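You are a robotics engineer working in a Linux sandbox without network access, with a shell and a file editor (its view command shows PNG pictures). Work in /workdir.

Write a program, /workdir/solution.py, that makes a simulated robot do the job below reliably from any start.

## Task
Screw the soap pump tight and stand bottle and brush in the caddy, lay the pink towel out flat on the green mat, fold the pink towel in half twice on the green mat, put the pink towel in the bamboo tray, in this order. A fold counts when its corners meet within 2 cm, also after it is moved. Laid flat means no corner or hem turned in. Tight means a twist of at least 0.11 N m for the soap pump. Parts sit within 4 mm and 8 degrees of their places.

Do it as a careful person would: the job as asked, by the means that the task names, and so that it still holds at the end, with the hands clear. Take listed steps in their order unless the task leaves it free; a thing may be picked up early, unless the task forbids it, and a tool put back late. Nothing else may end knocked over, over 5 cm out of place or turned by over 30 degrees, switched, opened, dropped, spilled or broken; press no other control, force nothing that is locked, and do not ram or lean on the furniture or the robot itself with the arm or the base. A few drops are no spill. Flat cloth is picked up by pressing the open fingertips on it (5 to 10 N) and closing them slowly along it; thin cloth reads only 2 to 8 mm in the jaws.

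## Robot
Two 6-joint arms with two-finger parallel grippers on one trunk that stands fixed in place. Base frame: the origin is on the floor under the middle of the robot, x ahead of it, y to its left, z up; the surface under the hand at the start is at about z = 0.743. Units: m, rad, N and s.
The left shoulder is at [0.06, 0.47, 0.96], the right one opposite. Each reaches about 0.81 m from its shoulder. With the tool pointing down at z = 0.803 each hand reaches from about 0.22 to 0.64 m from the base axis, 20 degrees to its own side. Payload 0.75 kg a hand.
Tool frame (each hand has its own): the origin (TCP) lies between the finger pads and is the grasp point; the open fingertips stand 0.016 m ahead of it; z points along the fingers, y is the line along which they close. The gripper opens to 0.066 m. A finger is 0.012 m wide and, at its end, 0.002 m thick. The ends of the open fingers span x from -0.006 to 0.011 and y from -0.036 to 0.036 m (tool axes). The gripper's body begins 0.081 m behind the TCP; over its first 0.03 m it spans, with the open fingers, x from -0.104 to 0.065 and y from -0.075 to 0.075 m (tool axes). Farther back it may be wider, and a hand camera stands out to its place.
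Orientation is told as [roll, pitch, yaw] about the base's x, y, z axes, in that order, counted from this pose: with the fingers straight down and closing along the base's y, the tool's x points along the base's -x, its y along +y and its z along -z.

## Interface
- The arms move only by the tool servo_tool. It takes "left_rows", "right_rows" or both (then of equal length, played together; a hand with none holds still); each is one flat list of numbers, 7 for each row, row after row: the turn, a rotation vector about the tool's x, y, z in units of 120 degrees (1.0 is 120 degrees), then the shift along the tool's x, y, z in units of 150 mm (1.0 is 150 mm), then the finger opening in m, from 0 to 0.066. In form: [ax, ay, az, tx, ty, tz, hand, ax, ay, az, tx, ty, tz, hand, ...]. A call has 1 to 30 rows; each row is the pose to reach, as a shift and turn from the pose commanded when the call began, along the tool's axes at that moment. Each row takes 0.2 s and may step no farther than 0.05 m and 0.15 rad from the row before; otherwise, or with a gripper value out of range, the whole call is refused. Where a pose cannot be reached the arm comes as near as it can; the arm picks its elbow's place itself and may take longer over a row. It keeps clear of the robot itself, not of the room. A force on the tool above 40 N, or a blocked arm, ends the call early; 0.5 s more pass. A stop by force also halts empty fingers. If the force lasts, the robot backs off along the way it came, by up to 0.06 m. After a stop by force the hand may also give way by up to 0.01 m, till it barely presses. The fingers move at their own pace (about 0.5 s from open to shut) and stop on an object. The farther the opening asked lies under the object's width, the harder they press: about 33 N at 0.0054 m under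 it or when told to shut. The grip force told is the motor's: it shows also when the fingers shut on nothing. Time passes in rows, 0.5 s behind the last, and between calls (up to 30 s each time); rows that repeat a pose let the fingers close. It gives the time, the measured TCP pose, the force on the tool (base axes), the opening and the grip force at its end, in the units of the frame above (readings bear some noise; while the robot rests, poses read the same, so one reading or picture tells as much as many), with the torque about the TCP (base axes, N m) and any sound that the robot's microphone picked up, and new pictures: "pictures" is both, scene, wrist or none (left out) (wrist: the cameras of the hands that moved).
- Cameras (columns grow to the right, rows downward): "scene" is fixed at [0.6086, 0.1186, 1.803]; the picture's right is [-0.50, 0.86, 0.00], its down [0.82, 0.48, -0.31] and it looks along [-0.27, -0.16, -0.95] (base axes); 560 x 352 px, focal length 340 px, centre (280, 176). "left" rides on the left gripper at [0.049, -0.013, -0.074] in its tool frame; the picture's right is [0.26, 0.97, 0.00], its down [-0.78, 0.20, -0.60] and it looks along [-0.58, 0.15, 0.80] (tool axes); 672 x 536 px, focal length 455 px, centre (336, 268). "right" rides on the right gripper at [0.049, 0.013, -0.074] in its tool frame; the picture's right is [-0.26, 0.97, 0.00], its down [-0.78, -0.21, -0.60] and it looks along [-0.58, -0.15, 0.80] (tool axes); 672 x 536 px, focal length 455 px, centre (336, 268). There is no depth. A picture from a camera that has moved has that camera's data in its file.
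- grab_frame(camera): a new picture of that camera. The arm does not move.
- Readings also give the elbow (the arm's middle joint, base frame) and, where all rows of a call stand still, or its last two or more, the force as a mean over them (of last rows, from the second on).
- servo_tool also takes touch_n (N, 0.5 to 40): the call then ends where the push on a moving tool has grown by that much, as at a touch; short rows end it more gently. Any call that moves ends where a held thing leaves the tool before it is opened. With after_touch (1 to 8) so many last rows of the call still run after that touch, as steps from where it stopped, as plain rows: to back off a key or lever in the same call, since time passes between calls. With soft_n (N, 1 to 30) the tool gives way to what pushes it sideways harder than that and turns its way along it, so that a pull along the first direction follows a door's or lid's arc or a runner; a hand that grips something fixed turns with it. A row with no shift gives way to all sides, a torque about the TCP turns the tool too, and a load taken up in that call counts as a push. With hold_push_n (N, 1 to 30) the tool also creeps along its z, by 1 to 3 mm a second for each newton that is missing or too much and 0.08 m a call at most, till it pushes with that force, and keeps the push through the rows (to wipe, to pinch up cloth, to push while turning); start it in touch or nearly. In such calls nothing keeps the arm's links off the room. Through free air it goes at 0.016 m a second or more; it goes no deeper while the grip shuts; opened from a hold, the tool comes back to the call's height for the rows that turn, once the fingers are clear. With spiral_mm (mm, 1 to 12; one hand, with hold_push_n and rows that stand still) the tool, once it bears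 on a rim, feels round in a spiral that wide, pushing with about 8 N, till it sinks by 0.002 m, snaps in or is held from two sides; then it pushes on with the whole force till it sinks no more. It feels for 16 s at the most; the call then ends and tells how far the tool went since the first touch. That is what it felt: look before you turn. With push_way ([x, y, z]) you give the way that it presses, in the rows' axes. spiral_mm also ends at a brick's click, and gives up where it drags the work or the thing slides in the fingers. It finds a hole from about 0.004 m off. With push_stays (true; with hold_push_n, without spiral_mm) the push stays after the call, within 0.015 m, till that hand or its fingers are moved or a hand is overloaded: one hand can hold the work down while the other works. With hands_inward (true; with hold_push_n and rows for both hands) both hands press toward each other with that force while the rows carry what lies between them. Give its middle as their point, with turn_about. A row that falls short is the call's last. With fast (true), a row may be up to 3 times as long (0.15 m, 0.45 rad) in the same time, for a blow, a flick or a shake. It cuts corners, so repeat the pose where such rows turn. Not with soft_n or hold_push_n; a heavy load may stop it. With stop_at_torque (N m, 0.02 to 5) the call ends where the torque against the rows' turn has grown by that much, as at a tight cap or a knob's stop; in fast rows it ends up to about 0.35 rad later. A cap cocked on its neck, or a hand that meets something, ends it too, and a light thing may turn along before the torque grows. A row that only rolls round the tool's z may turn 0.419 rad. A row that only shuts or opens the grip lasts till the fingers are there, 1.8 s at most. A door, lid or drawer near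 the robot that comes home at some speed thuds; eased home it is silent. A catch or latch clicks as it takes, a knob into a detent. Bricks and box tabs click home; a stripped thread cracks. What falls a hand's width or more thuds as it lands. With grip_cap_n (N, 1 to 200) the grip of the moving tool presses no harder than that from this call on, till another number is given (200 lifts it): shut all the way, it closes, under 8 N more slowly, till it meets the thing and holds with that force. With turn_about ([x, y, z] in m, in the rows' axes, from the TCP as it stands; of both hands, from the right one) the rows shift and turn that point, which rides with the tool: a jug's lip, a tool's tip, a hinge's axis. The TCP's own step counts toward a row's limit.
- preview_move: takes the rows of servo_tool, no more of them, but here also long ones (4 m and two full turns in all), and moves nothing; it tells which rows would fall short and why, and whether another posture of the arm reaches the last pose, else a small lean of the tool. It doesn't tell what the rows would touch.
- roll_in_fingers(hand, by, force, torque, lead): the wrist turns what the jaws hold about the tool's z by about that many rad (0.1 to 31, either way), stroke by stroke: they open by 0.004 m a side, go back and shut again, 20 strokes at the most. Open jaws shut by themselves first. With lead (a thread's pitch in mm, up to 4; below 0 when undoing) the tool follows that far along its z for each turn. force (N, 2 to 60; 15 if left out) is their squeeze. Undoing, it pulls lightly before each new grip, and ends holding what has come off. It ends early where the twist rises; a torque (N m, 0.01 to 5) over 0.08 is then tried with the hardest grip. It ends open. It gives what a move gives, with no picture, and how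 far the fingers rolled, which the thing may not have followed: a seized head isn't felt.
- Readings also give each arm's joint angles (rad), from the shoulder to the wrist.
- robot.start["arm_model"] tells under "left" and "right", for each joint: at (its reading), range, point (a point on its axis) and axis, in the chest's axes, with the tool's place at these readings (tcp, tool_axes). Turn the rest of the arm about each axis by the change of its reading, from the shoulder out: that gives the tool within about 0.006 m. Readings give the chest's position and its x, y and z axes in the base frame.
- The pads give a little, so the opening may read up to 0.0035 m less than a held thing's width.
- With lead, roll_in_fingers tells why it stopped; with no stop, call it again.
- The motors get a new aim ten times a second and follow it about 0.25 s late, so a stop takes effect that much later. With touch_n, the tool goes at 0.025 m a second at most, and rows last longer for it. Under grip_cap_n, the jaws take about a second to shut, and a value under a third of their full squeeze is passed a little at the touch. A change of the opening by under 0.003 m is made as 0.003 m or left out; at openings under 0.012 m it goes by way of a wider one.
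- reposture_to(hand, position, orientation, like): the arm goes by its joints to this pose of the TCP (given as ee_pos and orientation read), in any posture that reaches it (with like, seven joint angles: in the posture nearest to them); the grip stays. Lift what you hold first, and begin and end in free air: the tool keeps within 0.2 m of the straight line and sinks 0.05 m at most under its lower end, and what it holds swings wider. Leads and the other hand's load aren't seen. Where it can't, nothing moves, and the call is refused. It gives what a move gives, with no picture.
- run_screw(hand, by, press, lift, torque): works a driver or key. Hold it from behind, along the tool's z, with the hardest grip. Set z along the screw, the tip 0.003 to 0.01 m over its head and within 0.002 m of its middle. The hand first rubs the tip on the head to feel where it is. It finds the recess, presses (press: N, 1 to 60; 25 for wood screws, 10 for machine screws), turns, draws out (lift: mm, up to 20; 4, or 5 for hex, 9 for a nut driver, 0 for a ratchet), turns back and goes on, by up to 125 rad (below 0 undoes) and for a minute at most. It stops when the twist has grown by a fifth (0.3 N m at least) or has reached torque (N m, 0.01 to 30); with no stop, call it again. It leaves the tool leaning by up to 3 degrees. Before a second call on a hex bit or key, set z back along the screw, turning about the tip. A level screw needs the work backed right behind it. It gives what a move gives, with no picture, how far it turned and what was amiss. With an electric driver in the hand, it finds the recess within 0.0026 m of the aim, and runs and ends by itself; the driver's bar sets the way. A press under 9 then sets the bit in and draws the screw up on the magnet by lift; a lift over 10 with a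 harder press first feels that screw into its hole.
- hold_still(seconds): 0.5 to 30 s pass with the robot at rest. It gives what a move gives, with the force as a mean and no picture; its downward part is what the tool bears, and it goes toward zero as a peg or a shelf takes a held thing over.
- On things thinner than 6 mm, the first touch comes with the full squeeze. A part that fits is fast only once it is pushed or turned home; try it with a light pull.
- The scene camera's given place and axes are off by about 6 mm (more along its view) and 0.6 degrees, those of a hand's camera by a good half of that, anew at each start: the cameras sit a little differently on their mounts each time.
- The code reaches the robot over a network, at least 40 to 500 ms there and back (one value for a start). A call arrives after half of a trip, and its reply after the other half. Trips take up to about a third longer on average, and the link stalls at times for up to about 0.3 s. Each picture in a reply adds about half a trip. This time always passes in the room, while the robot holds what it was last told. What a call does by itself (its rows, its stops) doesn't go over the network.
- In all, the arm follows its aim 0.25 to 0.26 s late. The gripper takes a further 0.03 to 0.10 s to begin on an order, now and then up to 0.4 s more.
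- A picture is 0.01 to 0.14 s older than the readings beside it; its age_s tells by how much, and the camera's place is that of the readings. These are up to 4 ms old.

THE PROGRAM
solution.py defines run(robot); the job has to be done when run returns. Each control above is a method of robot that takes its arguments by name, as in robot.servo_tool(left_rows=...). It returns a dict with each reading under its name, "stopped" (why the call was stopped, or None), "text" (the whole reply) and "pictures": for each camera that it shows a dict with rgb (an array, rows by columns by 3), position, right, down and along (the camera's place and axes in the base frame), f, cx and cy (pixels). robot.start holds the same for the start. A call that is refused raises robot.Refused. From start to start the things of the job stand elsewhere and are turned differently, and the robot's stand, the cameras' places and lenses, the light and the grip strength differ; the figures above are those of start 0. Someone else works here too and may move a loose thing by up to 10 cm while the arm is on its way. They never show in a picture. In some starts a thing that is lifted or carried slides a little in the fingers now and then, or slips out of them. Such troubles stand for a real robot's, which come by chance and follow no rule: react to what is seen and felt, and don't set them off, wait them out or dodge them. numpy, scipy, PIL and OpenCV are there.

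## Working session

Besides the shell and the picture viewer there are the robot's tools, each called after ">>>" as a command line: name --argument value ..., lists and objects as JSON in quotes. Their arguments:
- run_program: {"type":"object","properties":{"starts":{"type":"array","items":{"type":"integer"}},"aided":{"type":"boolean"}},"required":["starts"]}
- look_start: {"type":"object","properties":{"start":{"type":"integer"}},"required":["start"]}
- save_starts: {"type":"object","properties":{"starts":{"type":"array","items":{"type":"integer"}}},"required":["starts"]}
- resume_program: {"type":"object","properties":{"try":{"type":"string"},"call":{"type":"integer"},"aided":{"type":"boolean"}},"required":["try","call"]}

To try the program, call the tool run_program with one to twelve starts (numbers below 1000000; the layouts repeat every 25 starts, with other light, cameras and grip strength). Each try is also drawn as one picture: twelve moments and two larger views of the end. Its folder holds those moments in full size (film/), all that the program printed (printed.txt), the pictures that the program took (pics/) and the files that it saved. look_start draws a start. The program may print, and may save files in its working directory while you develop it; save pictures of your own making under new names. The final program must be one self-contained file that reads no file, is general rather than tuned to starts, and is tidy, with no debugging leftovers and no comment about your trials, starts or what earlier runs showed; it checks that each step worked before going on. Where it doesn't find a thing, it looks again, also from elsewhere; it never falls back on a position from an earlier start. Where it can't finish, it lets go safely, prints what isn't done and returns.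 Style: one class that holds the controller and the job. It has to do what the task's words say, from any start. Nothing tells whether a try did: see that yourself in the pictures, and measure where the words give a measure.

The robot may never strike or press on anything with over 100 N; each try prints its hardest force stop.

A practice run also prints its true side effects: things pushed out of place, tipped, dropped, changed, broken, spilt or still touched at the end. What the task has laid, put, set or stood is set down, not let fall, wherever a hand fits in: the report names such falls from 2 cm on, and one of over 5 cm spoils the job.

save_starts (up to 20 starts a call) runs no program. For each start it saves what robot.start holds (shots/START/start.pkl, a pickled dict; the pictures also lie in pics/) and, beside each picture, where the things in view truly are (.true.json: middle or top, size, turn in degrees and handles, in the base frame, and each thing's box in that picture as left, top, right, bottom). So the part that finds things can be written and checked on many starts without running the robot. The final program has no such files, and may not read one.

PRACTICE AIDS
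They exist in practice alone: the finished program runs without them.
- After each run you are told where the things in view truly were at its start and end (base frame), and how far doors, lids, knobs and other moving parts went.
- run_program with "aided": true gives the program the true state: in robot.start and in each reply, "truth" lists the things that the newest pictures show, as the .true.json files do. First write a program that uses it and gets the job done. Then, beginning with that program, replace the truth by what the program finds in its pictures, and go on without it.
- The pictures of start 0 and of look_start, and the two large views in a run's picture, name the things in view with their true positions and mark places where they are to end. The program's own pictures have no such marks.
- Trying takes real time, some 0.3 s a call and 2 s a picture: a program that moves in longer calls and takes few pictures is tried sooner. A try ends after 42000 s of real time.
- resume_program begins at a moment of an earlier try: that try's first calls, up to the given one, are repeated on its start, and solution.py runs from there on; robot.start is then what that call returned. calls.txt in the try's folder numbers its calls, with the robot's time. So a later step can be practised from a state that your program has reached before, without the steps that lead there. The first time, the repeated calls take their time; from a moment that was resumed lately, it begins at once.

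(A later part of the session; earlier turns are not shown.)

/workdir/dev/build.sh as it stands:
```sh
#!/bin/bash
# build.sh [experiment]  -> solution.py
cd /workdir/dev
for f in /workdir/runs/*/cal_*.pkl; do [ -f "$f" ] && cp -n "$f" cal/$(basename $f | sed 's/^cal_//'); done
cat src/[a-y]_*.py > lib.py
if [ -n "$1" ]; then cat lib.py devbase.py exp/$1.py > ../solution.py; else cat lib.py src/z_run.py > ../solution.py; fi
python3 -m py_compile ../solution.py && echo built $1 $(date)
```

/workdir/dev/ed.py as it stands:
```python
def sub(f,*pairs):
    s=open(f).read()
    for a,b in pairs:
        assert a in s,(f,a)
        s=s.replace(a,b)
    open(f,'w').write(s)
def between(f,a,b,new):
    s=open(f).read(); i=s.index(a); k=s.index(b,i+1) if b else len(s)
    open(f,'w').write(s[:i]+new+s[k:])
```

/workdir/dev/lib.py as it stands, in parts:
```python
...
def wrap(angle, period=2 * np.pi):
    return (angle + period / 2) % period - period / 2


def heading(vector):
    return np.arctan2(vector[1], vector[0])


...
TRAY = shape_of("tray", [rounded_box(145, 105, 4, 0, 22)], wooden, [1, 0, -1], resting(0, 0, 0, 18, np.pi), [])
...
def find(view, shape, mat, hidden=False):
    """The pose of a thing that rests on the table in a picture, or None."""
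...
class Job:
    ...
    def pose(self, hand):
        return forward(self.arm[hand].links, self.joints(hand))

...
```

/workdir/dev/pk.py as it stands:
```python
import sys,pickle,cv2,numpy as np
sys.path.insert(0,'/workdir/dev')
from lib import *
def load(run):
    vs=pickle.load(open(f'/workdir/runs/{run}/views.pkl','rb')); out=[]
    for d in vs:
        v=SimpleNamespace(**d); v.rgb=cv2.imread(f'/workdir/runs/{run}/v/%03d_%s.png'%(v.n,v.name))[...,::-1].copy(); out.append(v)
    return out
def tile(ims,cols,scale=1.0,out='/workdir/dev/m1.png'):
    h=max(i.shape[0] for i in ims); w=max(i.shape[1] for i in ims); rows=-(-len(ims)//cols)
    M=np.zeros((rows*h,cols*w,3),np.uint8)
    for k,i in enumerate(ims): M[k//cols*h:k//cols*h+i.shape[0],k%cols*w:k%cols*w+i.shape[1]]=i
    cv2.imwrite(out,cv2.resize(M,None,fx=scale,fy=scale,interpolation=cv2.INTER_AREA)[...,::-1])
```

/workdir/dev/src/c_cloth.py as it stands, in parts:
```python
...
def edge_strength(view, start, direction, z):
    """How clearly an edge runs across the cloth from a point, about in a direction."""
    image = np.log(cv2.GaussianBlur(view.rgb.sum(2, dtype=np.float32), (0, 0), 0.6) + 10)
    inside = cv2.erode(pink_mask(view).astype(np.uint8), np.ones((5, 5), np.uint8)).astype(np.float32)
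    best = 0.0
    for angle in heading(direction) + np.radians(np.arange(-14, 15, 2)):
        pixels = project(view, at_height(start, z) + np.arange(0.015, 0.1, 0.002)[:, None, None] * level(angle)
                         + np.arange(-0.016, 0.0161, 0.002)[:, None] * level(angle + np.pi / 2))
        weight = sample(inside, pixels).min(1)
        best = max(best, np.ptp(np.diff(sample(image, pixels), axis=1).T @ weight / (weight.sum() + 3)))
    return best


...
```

View /workdir/dev/m1.png

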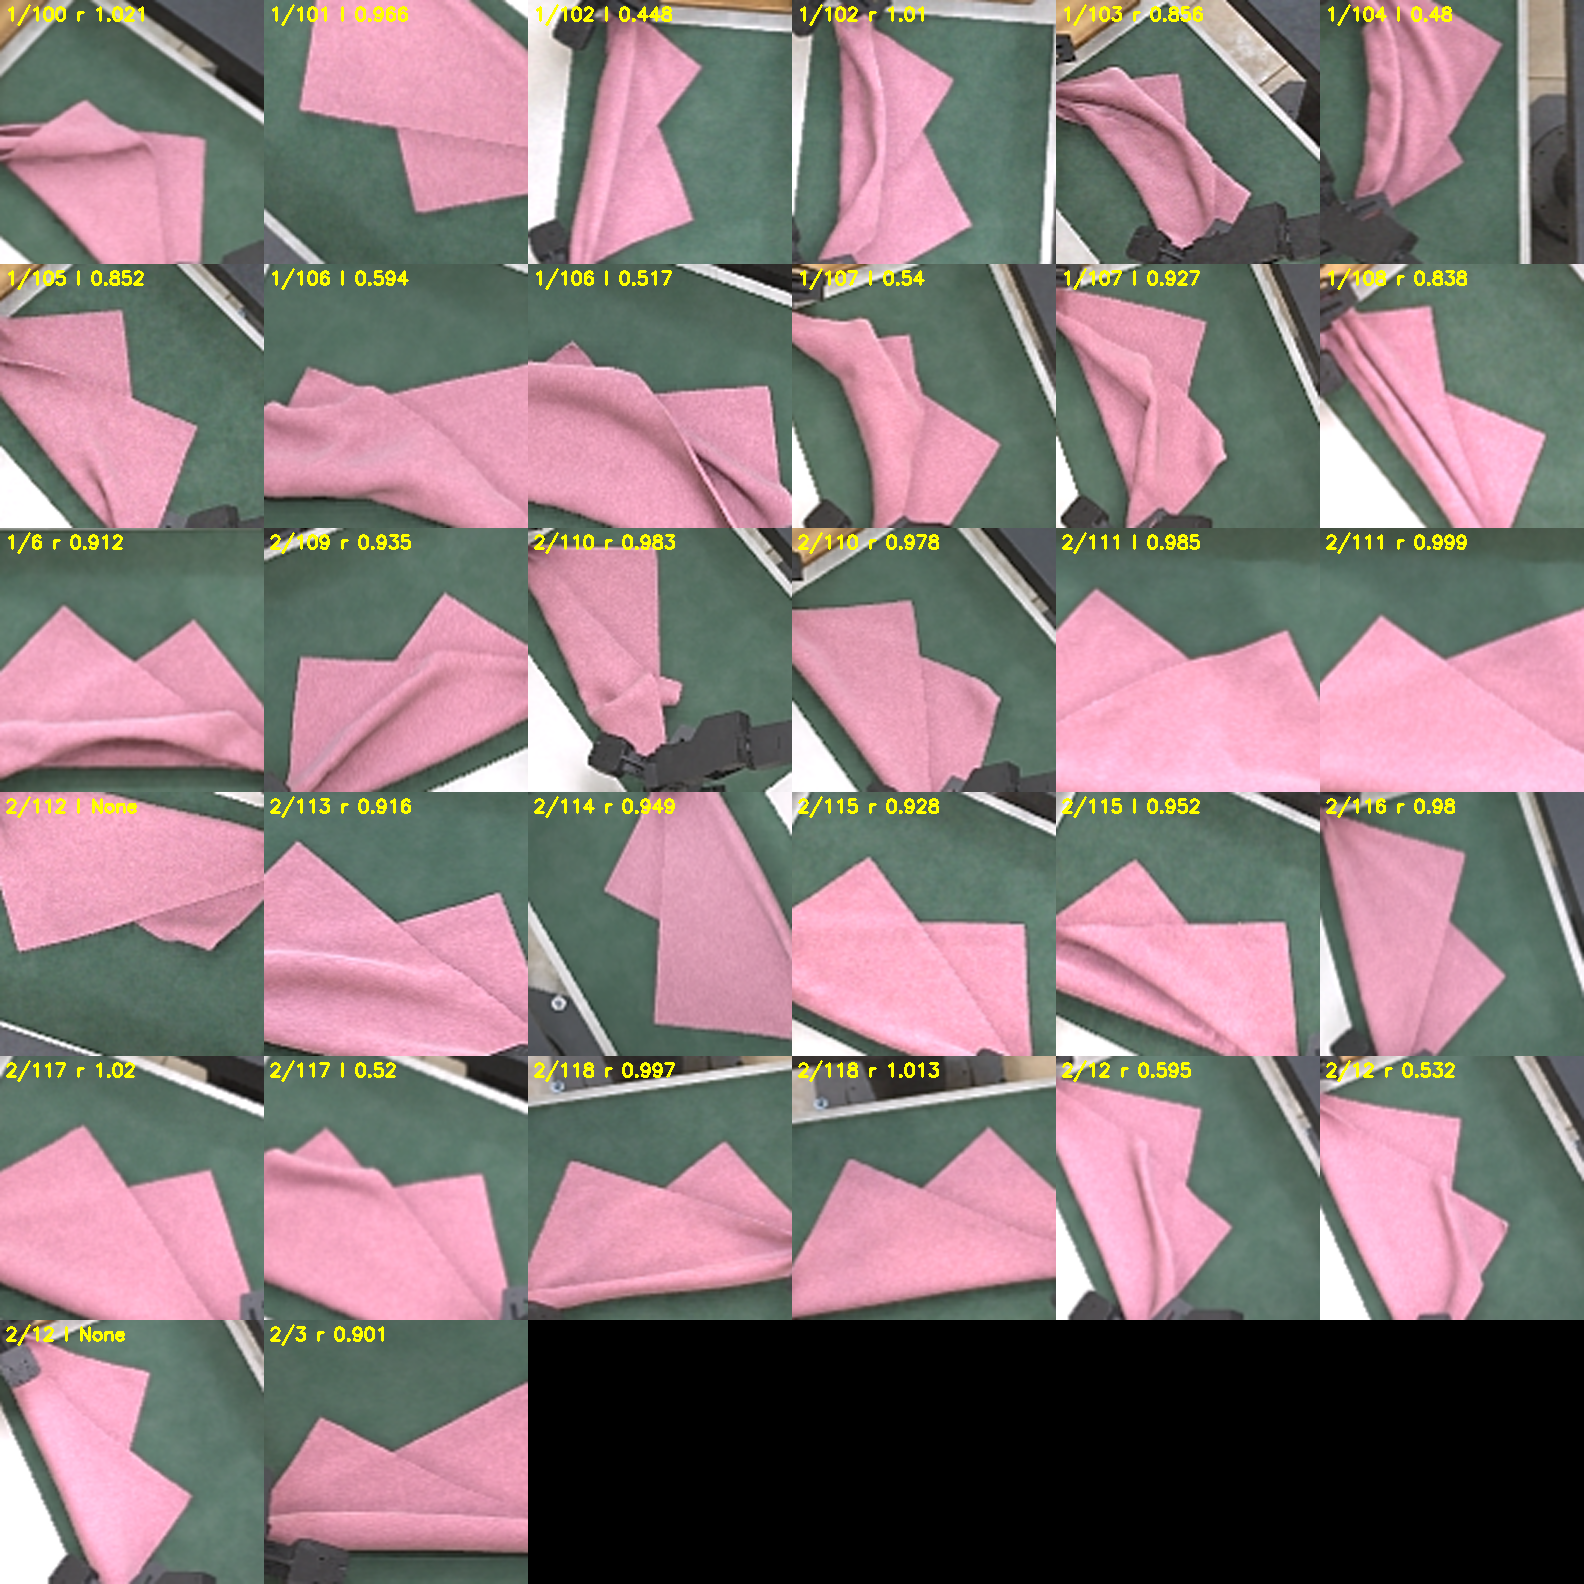

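```bash
cd /workdir/dev; cat src/b_things.py | sed -n 1,235p; grep -n "def notice" -A32 src/m_things.py; grep -n "tray" ../runs/022_start117/log.txt
```

```text
# ---------------------------------------------------------------- the small things in pictures

def lathed(*rings, middle=(0.0, 0.0)):
    """Points of a convex round body, from rings of (radius, height) in millimetres."""
    around = np.array([level(angle) for angle in np.linspace(0, 2 * np.pi, 24, endpoint=False)])
    return np.vstack([radius * around + [*middle, height] for radius, height in rings]) / 1000


def rounded_box(half_x, half_y, radius, bottom, top, x=0.0):
    return np.vstack([lathed((radius, bottom), (radius, top), middle=(x + i * (half_x - radius), k * (half_y - radius)))
                      for i in (-1, 1) for k in (-1, 1)])


def black(bright, red, blue):
    neutral = (np.abs(red) < 0.14) & (np.abs(red + blue - 0.04) < 0.2)
    return [neutral & (bright < limit) for limit in (0.3, 0.4, 0.5, 0.62, 0.76, 0.92)]


def slate(bright, red, blue):
    neutral = (np.abs(red) < 0.16) & (np.abs(red + blue - 0.06) < 0.18)
    return [neutral & (bright * np.exp(4 * (red - blue)) < limit) for limit in (0.36, 0.45, 0.55, 0.66, 0.78, 0.92)]


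def amber(bright, red, blue):
    return [(red - blue > 2 * limit) & (red > limit) & (blue < -0.03) & (bright < 0.9) for limit in (0.13, 0.2, 0.28)]


def wooden(bright, red, blue):
    return [(red - blue > limit) & (red > 0.08) & (red < 0.34) & (red + blue < 0) & (bright > 0.45) for limit in (0.3, 0.42)]


def resting(height, tilt, roll, count, period=2 * np.pi):
    """The poses in which a thing can rest on the table, turned in so many steps."""
    return [(height * UP, about_z(period * k / count) @ about_y(tilt) @ about_z(roll)) for k in range(count)]


def shape_of(name, parts, masks, contrast, poses, columns, width=0.0, bulk=(), holes=(), cover=()):
    """A thing as convex parts, with how its colour stands out and the poses in which it rests.

    Columns (middle, radius) enclose it; bulk is more of it in other colours; cover may hide the parts."""
    return SimpleNamespace(name=name, parts=parts, masks=masks, contrast=contrast, poses=poses, columns=columns,
                           width=width, bulk=list(bulk), holes=holes, cover=cover, middle=np.vstack(parts).mean(0))


SHOULDER = lathed((25, 69), (25, 78), (22.8, 85.5), (17.2, 90.5), (12, 94))
BOTTLE = shape_of("soap bottle", [SHOULDER, lathed((10, 90), (10, 108))], amber, [0.8, -1, -0.2], resting(0, 0, 0, 1),
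                  [([0, 0, 0.082], 0.026)], 0.049, [lathed((26, 0), (26, 85), (12, 108))])
DISPENSER = shape_of("soap bottle with its pump", [SHOULDER], amber, BOTTLE.contrast, BOTTLE.poses,
                     [([0, 0, 0.112], 0.028)], 0.031, BOTTLE.bulk + [lathed((17, 90), (17, 140))],
                     cover=[lathed((17, 93), (17, 116), (11, 138))])
BRUSH = shape_of("brush", [lathed((18.5, 22), (18.5, 34)), lathed((8, 36), (13.5, 48), (15, 56), (13.4, 62), (7, 66))],
                 wooden, [1, 0, -1], resting(0, 0, 0, 1), [([0, 0, 0.047], 0.02)], 0.029, [lathed((20, 0), (20, 34))])
PUMP = shape_of("soap pump", [lathed((15.7, 0), (15.7, 17), (13.5, 21)), lathed((4.5, 20), (4.5, 36)),
                              lathed((9.7, 33.7), (9.7, 42.8)), rounded_box(13.4, 3, 1, 36.8, 41.8, 13.4)],
                black, [0, -1, 0], resting(0, 0, 0, 12) + resting(0.0195, 1.79, 1.32, 18) + resting(0.0195, 1.79, -1.32, 18),
                [([0, 0, 0.012], 0.02), ([0.012, 0, 0.035], 0.016)], 0.031)
ROUND_PUMP = shape_of("pump without its nozzle", PUMP.parts[:-1], black, PUMP.contrast, [], [])
CADDY = shape_of("caddy", [rounded_box(68, 34, 12, 0, 34)], slate, [-2.2, 0, 1.2], resting(0, 0, 0, 15, np.pi),
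                 [([x, 0, -0.004], 0.04) for x in (-0.036, 0, 0.036)],
                 holes=[lathed((26, 33.5), middle=(30, 0)), lathed((20, 33.5), middle=(-36, 0))])
IN_HOLE = [lathed((26.5, 30), (26.5, 93), (17, 102), (17, 124), (11, 146), middle=(30, 0))]
FILLED = shape_of("caddy with the bottle", CADDY.parts, slate, CADDY.contrast, resting(0, 0, 0, 30),
                  CADDY.columns + [([0.03, 0, 0.12], 0.028)], bulk=IN_HOLE, holes=CADDY.holes[1:], cover=IN_HOLE)
TRAY = shape_of("tray", [rounded_box(145, 105, 4, 0, 22)], wooden, [1, 0, -1], resting(0, 0, 0, 18, np.pi), [])
SHAPES = {shape.name: shape for shape in (CADDY, FILLED, BOTTLE, DISPENSER, BRUSH, PUMP, TRAY)}
HOLES = {DISPENSER.name: np.array([0.030, 0, 0.034]), BRUSH.name: np.array([-0.036, 0, 0.034])}
NECK = np.array([0, 0, 0.108])
SCREWED = np.array([0, 0, 0.096])   # the pump's lower rim over the bottle's foot
COLLAR_GRIP = 0.0215        # of the TCP over the pump's lower rim
# How far a fit may stray from a pose (shift and turn): seen from afar, from close by, and in the fingers.
ON_TABLE = np.array([0.008, 0.008, 0.0008, 0.003, 0.003, 0.2])
CLOSE_BY = np.array([0.008, 0.008, 0.004, 0.003, 0.003, 0.1])
IN_HAND = np.array([0.003, 0.003, 0.003, 0.006, 0.006, 0.06])


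def placed(pose, points):
    return pose[0] + points @ pose[1].T


def in_frame(frame, pose):
    return (pose[0] - frame[0]) @ frame[1], frame[1].T @ pose[1]


def compose(frame, pose):
    return placed(frame, pose[0]), frame[1] @ pose[1]


def alike(first, second, distance, angle):
    return norm(first[0] - second[0]) < distance and norm(turn_of(first[1].T @ second[1])) < angle


def gripper_points(opening):
    """Points on the fingers, the body and the camera of a gripper (tool axes)."""
    fingers = [[x, side * (opening / 2 + y), TIP - h] for h in np.arange(0, 0.095, 0.012) for side in (1, -1)
               for x in (-0.003 - 0.37 * h, 0.009 + 0.2 * h) for y in (0, 0.002 + 0.42 * h)]
    body = [[x, y, z] for x in np.linspace(-0.104, 0.065, 8) for y in np.linspace(-0.075, 0.075, 7) for z in (-0.081, -0.13)]
    return np.array(fingers + body + [[x, y, -0.062] for x in (0.04, 0.065) for y in (-0.03, 0, 0.03)])


def hulls(view, parts):
    """For each convex part, the points that make its outline in a picture, and their pixels."""
    for part in parts:
        pixels = project(view, part).astype(np.float32)
        order = cv2.convexHull(pixels, returnPoints=False)[:, 0]
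        yield part[order], pixels[order]


def silhouette(view, parts):
    mask = np.zeros(view.rgb.shape[:2], np.uint8)
    for _, pixels in hulls(view, parts):
        cv2.fillConvexPoly(mask, np.int32(np.clip(pixels, -2000, 2000) * 8), 1, shift=3)
    return mask > 0


def contour(view, parts):
    """Points along the outline of a body, and the outward direction of each in the picture."""
    shapes, points, normals = list(hulls(view, parts)), [], []
    for corners, pixels in shapes:
        corners, pixels = np.vstack([corners, corners[:1]]), np.vstack([pixels, pixels[:1]])
        steps = np.diff(pixels, axis=0)
        marks = np.r_[0, np.cumsum(norm(steps))]
        along = np.arange(0.5, marks[-1], max(2.5, marks[-1] / 120))
        edge = np.searchsorted(marks, along) - 1
        spots = corners[edge] + (corners[edge + 1] - corners[edge]) * ((along - marks[edge]) / norm(steps)[edge])[:, None]
        outward = unit(steps[edge])[:, ::-1] * [1, -1]
        free = [all(cv2.pointPolygonTest(hull, tuple(pixel), False) < 0 for _, hull in shapes)
                for pixel in project(view, spots) + 2 * outward]
        points.append(spots[free])
        normals.append(outward[free])
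    return np.vstack(points), np.vstack(normals)


def fit_outline(view, shape, pose, spread, hidden=False, reach=0.008):
    """Moves a shape's pose until its outline lies on the edges in a picture.

    Returns the pose and the share of the visible outline that met an edge."""
    image = np.log(cv2.GaussianBlur(view.rgb.astype(np.float32), (0, 0), 0.8) + 8) @ np.float32(shape.contrast)
    hidden = (finger_mask(view) | hidden | silhouette(view, [placed(pose, part) for part in shape.cover])).astype(np.float32)
    centre, axes, change = placed(pose, shape.middle), pose[1], np.zeros(6)

    def moved(x):
        turned = turn(x[3:]) @ axes
        return centre + x[:3] - turned @ shape.middle, turned

    for reach in np.maximum(np.array([reach, reach / 2, 0.002, 0.001]) * view.f / norm(centre - view.position), 2):
        groups = [shape.parts] + [[hole] for hole in shape.holes]
        points, normals = map(np.vstack, zip(*(contour(view, [placed(pose, part) for part in group]) for group in groups)))
        pixels, steps = project(view, points), np.arange(-reach - 1, reach + 1.1, 0.5)
        across = pixels[:, None] + normals[:, None] * steps[:, None]
        fall = -(np.gradient(sample(image, across), axis=1) * (sample(hidden, across) == 0))[:, 1:-1]
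        visible = within(image, pixels, 4) & (sample(hidden, pixels) == 0)
        good = visible & (fall.max(1) > 0.015)
        found = pixels + normals * (steps[1] + 0.5 * peak_places(fall))[:, None]
        local = (points - pose[0]) @ pose[1]

        def misfit(x):
            return np.sum((project(view, placed(moved(x), local)) - found) * normals, 1)[good]

        def robust(x):
            values = 3 * misfit(x) / reach
            return np.r_[5 * x / spread, np.sign(values) * reach / 3 * np.sqrt(np.log1p(values ** 2))]

        change = least_squares(robust, change, x_scale=spread, max_nfev=12).x
        pose = moved(change)
    return pose, np.sum(np.abs(misfit(change)) < reach) / max(visible.sum(), 0.3 * len(points))


def ground_height(mat, point):
    return MAT_Z if np.all(np.abs(((point - at_height(mat, 0)) @ about_z(mat[2]))[:2]) < MAT_HALF) else TABLE_Z


def centroid(mask):
    moments = cv2.moments(mask.view(np.uint8), True)
    return np.array([moments["m10"], moments["m01"]]) / max(moments["m00"], 1)


def showing(view, shape, pose):
    """The pixels in which a thing shows its own colour."""
    parts, cover = (silhouette(view, [placed(pose, part) for part in group]) for group in (shape.parts, shape.cover))
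    return parts & ~cover


def match_blob(view, shape, blob, visible, mat):
    """The resting poses that put a thing's silhouette on a blob, each after its overlap with it."""
    middle, pixel, area = shape.middle, centroid(blob), np.count_nonzero(blob)
    options = []
    for origin, axes in shape.poses:
        height = placed((origin, axes), middle)[2]
        height += ground_height(mat, on_plane(view, pixel, TABLE_Z + height))
        spot = on_plane(view, pixel, height)
        drawn = showing(view, shape, (spot - axes @ middle, axes)) & visible
        if not (0.2 < spot[0] < 0.84 and (-0.6 if shape is TRAY else -0.27) < spot[1] < 0.62 and 0.4 < np.count_nonzero(drawn) / area < 2.5):
            break
        pose = on_plane(view, 2 * pixel - centroid(drawn), height) - axes @ middle, axes
        drawn = showing(view, shape, pose) & visible
        options.append((np.count_nonzero(drawn & blob) / np.count_nonzero(drawn | blob), pose))
    return options


def find(view, shape, mat, hidden=False):
    """The pose of a thing that rests on the table in a picture, or None."""
    visible, options = ~(finger_mask(view) | hidden), []
    bright, red, blue = colours(view.rgb, view.white, 0.7)
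    for mask in shape.masks(bright, red, blue):
        for blob in blobs(opened(mask & visible, 3 if view.name == "scene" else 5), 25)[:12]:
            blob = silhouette_of(blob)
            if shape.masks is not amber or np.median(red[blob]) > 0.3:
                options += match_blob(view, shape, blob, visible, mat)
    ranked, options = sorted(options, key=lambda option: -option[0]), []
    for overlap, pose in ranked:
        if overlap > 0.55 and len(options) < 4 and not any(alike(pose, other, 0.004, 0.4) for _, other in options):
            options.append((overlap, pose))
    if shape is CADDY:
        options += [(overlap, (pose[0], pose[1] @ about_z(np.pi))) for overlap, pose in options]
    fits = [(overlap, *fit_outline(view, shape, pose, ON_TABLE, hidden)) for overlap, pose in options]
    _, pose, quality = max(fits, key=lambda fit: fit[0] + 2 * fit[2], default=(0, None, 0))
    return pose if quality > 0.6 else None


def silhouette_of(blob):
    return cv2.fillPoly(np.zeros(blob.shape, np.uint8), [np.int32(outline(blob))], 1) > 0


def facing_nozzle(view, foot):
    """The axes of an upright pump, from where the colour of its head reaches out beyond its round parts."""
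    foot = fit_outline(view, ROUND_PUMP, (foot, np.eye(3)), CLOSE_BY / 2, reach=0.004)[0][0]
    bright, red, blue = colours(view.rgb, view.white)
    image = np.dstack([np.log(bright), 4 * red, 4 * blue])
    difference = image - np.median(sample(image, project(view, foot + lathed((5, 42.8)))), 0)
    body = silhouette(view, [foot + part * [1.13, 1.13, 1] for part in ROUND_PUMP.parts + [lathed((15.7, -4), (15.7, 0))]])
    likeness = np.clip(0.6 - norm(np.maximum(difference, [0, -9, -9])), -0.1, 0.3) * ~(finger_mask(view) | body)
    frames = [about_z(angle) for angle in np.radians(np.arange(0, 360, 8))]
    scores = [likeness[silhouette(view, [placed((foot, axes), PUMP.parts[-1])])].sum() for axes in frames]
    return frames[np.argmax(gaussian_filter1d(scores, 1.0, mode="wrap"))]

10:    def notice(self, view, shape, track=False):
11-        """Notes where a thing rests, if a picture shows it. Tracking, its last pose is tried first."""
12-        last, pose, quality = self.things.get(shape.name), None, 0
13-        hidden = self.drawn(view, *[CADDY] * (shape is PUMP))
14-        if track:
15-            pose, quality = fit_outline(view, shape, last, CLOSE_BY, hidden)
16-            pose = at_height(pose[0], last[0][2]), pose[1]
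17-        if quality < 0.75:
18-            pose = find(view, shape, self.mat, hidden)
19-            if pose is not None and shape in (PUMP, DISPENSER) and pose[1][2, 2] > 0.9 and view.name != "scene":
20-                pose = pose[0], facing_nozzle(view, pose[0] + (shape is DISPENSER) * SCREWED)
21-        if pose is not None:
22-            self.things[shape.name] = pose
23-        self.seen(shape, pose, quality)
24-        return pose is not None
25-
26-    def middle(self, shape):
27-        return placed(self.things[shape.name], shape.middle)
28-
29-    def upright(self, shape):
30-        return self.things[shape.name][1][2, 2] > 0.9
31-
32-    def locate(self, shape):
33-        """Looks for a thing where it was last, then with the scene camera, then all over the table."""
34-        def close_look(spot):
35-            distance = norm((spot - self.arm["left"].links.shoulder)[:2])
36-            return self.notice(self.watch("left", spot, 0.3, np.clip(2 * distance - 0.45, 0, 0.4)), shape, shape is FILLED)
37-
38-        if shape.name in self.things and close_look(self.middle(shape)):
39-            return
40-        self.park("left")
41-        if self.notice(self.look("scene"), shape) and close_look(self.middle(shape)):
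42-            return
84:[332.9]   see tray NONE
85:[332.9] RETRY the tray was not found
```

```bash
cd /workdir/dev; cat > /tmp/tr.py <<'E'
import sys,re,glob; sys.path.insert(0,"/workdir/dev")
from pk import *
ims=[]
for r in sorted(glob.glob('/workdir/runs/022_*')):
    vs=[SimpleNamespace(**d) for d in pickle.load(open(r+'/views.pkl','rb'))]
    sc=[v for v in vs if v.name=='scene' and v.white is not None and v.mat is not None and abs(v.pose['right'][0][1])>.5]
    row=[]
    for v in sc[::max(1,len(sc)//3)]+[v for v in sc if '117' in r and abs(v.t-332.9)<.3]:
        v.rgb=cv2.imread(r+'/v/%03d_scene.png'%v.n)[...,::-1].copy()
        p=find(v,TRAY,v.mat); T=[x for x in v.truth if x['name']=='bamboo tray']
        row.append(None if p is None else (np.int32(1000*(p[0]-T[0]['centre'])[:2]).tolist(),round(float(np.degrees(wrap(heading(p[1][:,0])-np.radians(T[0]['yaw']),np.pi/2))),1)) if T else 'noT')
        if p is None: ims.append(v.rgb)
    print(r[14:],row)
if ims: tile(ims[:6],3,1)
E
python3 /tmp/tr.py
```

```text
022_start109 [([4, 4], -0.2), ([3, 4], -0.3), ([3, 4], -0.2)]
022_start110 [([-1, 0], 0.6), ([0, 3], -2.7), ([0, 3], -2.7), ([0, 3], -2.7)]
022_start111 [([-2, 2], -0.1), ([-2, 2], -0.1), ([-2, 2], -0.1), ([-2, 3], 0.4)]
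022_start112 [([0, 1], -0.4), ([0, 0], -0.9), ([0, 1], -0.4), ([0, 1], -0.6)]
022_start113 [([3, 0], -2.8), None, None, None]
022_start114 [([4, 6], -0.6), ([4, 6], -0.2), ([4, 6], -0.3), None]
022_start115 [([2, 4], 0.2), ([2, 4], 0.2), ([2, 4], 0.2), None]
022_start116 [([8, 6], -1.1), ([9, 7], -0.8), ([9, 7], -0.7), ([8, 7], -1.2)]
022_start117 [None, ([6, 0], -3.0), ([6, 0], -3.4), ([6, 0], -3.4), None, None, None, ([6, 0], -3.3)]
022_start118 [([2, 3], -0.5), ([2, 3], -0.4), ([2, 3], -0.3)]
022_start12 [([0, -3], 0.8), ([0, -2], 0.6), ([-1, -3], 1.0)]
022_start3 [([2, 3], -1.0), ([2, 3], -1.5), ([2, 3], -1.4), ([2, 3], -1.3)]
```

View /workdir/dev/m1.png

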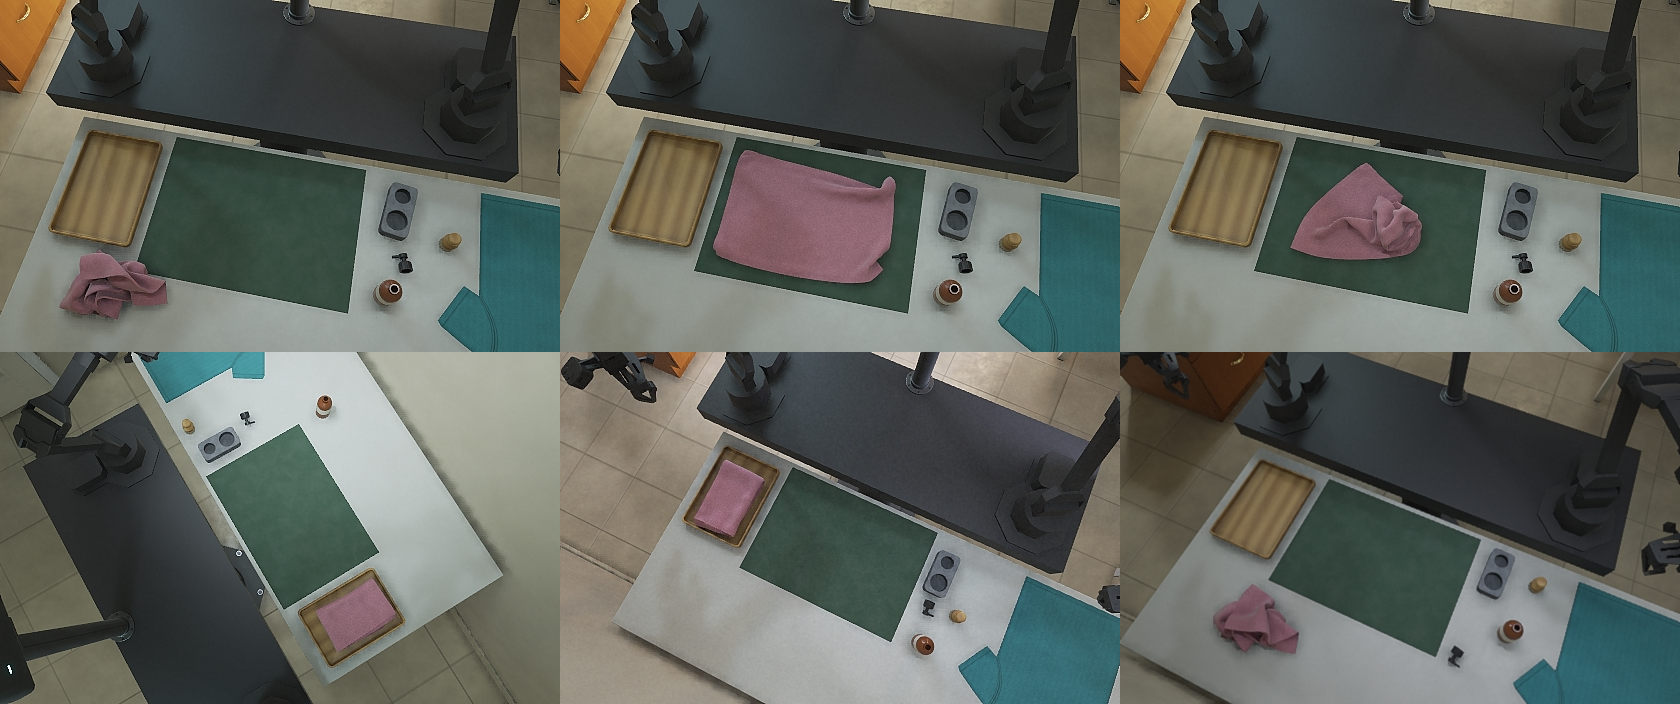

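```bash
cd /workdir/dev; python3 - <<'E'
from ed import *
sub('src/b_things.py',('''def resting(height''','''def bamboo(bright, red, blue):
    return [(red - blue > limit) & (red > 0.05) & (red + blue < 0.05) & (bright > 0.15) for limit in (0.3, 0.42, 0.54)]


def resting(height'''),('wooden, [1, 0, -1], resting(0, 0, 0, 18, np.pi), [])','bamboo, [1, 0, -1], resting(0, 0, 0, 36, np.pi), [])'))
sub('src/c_cloth.py',('np.arange(0.015, 0.1, 0.002)','np.arange(0.015, 0.06, 0.002)'),('np.arange(-0.016, 0.0161, 0.002)','np.arange(-0.006, 0.0061, 0.002)'))
E
./build.sh tw7; python3 /tmp/tr.py; cat > /tmp/tr2.py <<'E'
import sys,glob,pickle; sys.path.insert(0,"/workdir/dev")
from pk import *
for r in sorted(glob.glob('/workdir/runs/02[012]_*'))[:0]: pass
E
cat mock.py | head -70; grep -h "press" ../runs/022_*/log.txt | awk 'NR%12==0' | cut -c1-200 | head -40
```

```text
built tw7 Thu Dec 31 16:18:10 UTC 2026
022_start109 [([2, -1], 0.5), ([2, -1], 0.5), ([2, -1], 0.6)]
022_start110 [([-6, -2], 0.5), ([-3, -1], -1.1), ([-3, -1], -1.1), ([-3, 0], -1.2)]
022_start111 [([-3, -4], 0.0), ([-3, -4], 0.1), ([-3, -4], 0.1), ([-2, -3], 0.5)]
022_start112 [([-1, -4], 0.2), ([-1, -4], 0.2), ([-1, -4], 0.2), ([-1, -4], 0.3)]
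022_start113 [([-1, -4], -0.4), ([-1, -4], -0.4), None, ([-1, -4], -0.4)]
022_start114 [([1, 1], 0.6), ([1, 1], 0.8), ([1, 2], -2.0), None]
022_start115 [([1, -2], 0.3), ([1, -2], 0.3), ([1, -2], 0.3), None]
022_start116 [([7, 2], -2.1), ([7, 2], -2.2), ([7, 2], -2.0), ([6, 2], -2.1)]
022_start117 [([1, -6], -0.5), ([1, -6], -0.5), ([1, -6], -0.5), ([1, -6], -0.5), ([1, -6], -0.4), ([1, -6], -0.5), ([1, -6], -0.5), ([1, -6], -0.5)]
022_start118 [([0, 0], -1.0), ([0, -2], 0.2), ([0, -2], 0.2)]
022_start12 [([-3, -6], -1.7), ([-3, -6], -1.6), ([-3, -6], -1.7)]
022_start3 [([-1, 0], -0.1), ([-1, 0], -0.2), ([-1, 0], -0.2), ([-1, 0], -0.2)]
"""kinematic dry run: perfect arms, no pictures"""
import sys,pickle; sys.path.insert(0,'/workdir/dev')
import lib; from lib import *
np.set_printoptions(precision=3,suppress=True,linewidth=170)
lib.mm=mm=lambda v: np.round(np.asarray(v)*1000,1)
class Mock(Job):
    def __init__(s,mat=(.38,-.005,0)):
        super().__init__(SimpleNamespace(start=pickle.load(open('/workdir/shots/0/start.pkl','rb')))); s.mat=np.array(mat); s.t=0; s.variant=0; s.loud=True
        for h in HANDS: s.arm[h].goal=PARK_POSTURE.copy(); s.arm[h].sure=True
        s.trail={h:[] for h in HANDS}
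    def say(s,*a):
        if s.loud: print('[%.1f]'%s.t,*a)
    def tw(s): return {'own_corners':[s.on_mat(x,y-.02) for x in(-.14,.14) for y in (-.215,.215)]}
    def state(s,n): pass
    def joints(s,h): return s.arm[h].goal
    def pose(s,h): p,R=s.goal(h); return p+.005*UP,R
    def read_joints(s,h): return s.arm[h].goal
    def width(s,h): return max(s.arm[h].opening,.003)
    def play(s,tracks,**o): s.t+=.2*len(next(iter(tracks.values())))+.7
    def follow(s,paths,openings=None,free=True,**o):
        n=max(map(len,paths.values())); s.t+=.2*n+.7
        for h,p in paths.items():
            p=np.array([s.arm[h].goal]+list(p)); s.trail[h]+=list(p); s.arm[h].goal=p[-1]
            if openings and h in openings: s.arm[h].opening=float(np.ravel(openings[h])[-1])
            P,R=s.goal(h); s.say(h,len(p)-1,'tip',mm(P+R@FINGERTIP),'lean %.0f'%np.degrees(np.arccos(-R[2,2])),'q',p[-1],'maxstep %.2f'%np.abs(np.diff(p,axis=0)).max())
    def look(s,name):
        s.t+=.4
        v=s.hand_view(name,s.joints(name)) if name!='scene' else SimpleNamespace(name=name)
        return v
[ 43.0] press [-0.3] rise [-9.3] [[0.5, 0.4, 5.9]] F [8]
[555.3] press [-0.2 -0.6] rise [-5.  -4.7] [[1.0, -1.2, 4.8], [2.0, 1.6, 4.1]] F [8, 6]
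[427.9] press [12.5] rise [-3.8] [[2.7, 2.8, 16.2]] F [22]
[558.7] press [-1.] rise [-5.8] [[-0.4, -2.0, 4.7]] F [8]
[432.8] press [3.2] rise [-4.5] [[0.0, -0.1, 7.7]] F [18]
[529.5] press [2.8] rise [-4.5] [[2.6, -0.3, 7.3]] F [15]
[430.4] press [3.3] rise [-4.4] [[-0.4, 0.2, 7.6]] F [18]
[585.9] press [-3.9] rise [-3.2] [[-0.9, -1.5, -0.7]] F [0]
[432.7] press [4.5] rise [-2.5] [[2.8, 1.3, 7.0]] F [19]
[688.0] press [-0.4] rise [-13.4] [[2.6, 2.5, 6.1]] F [-1]
```

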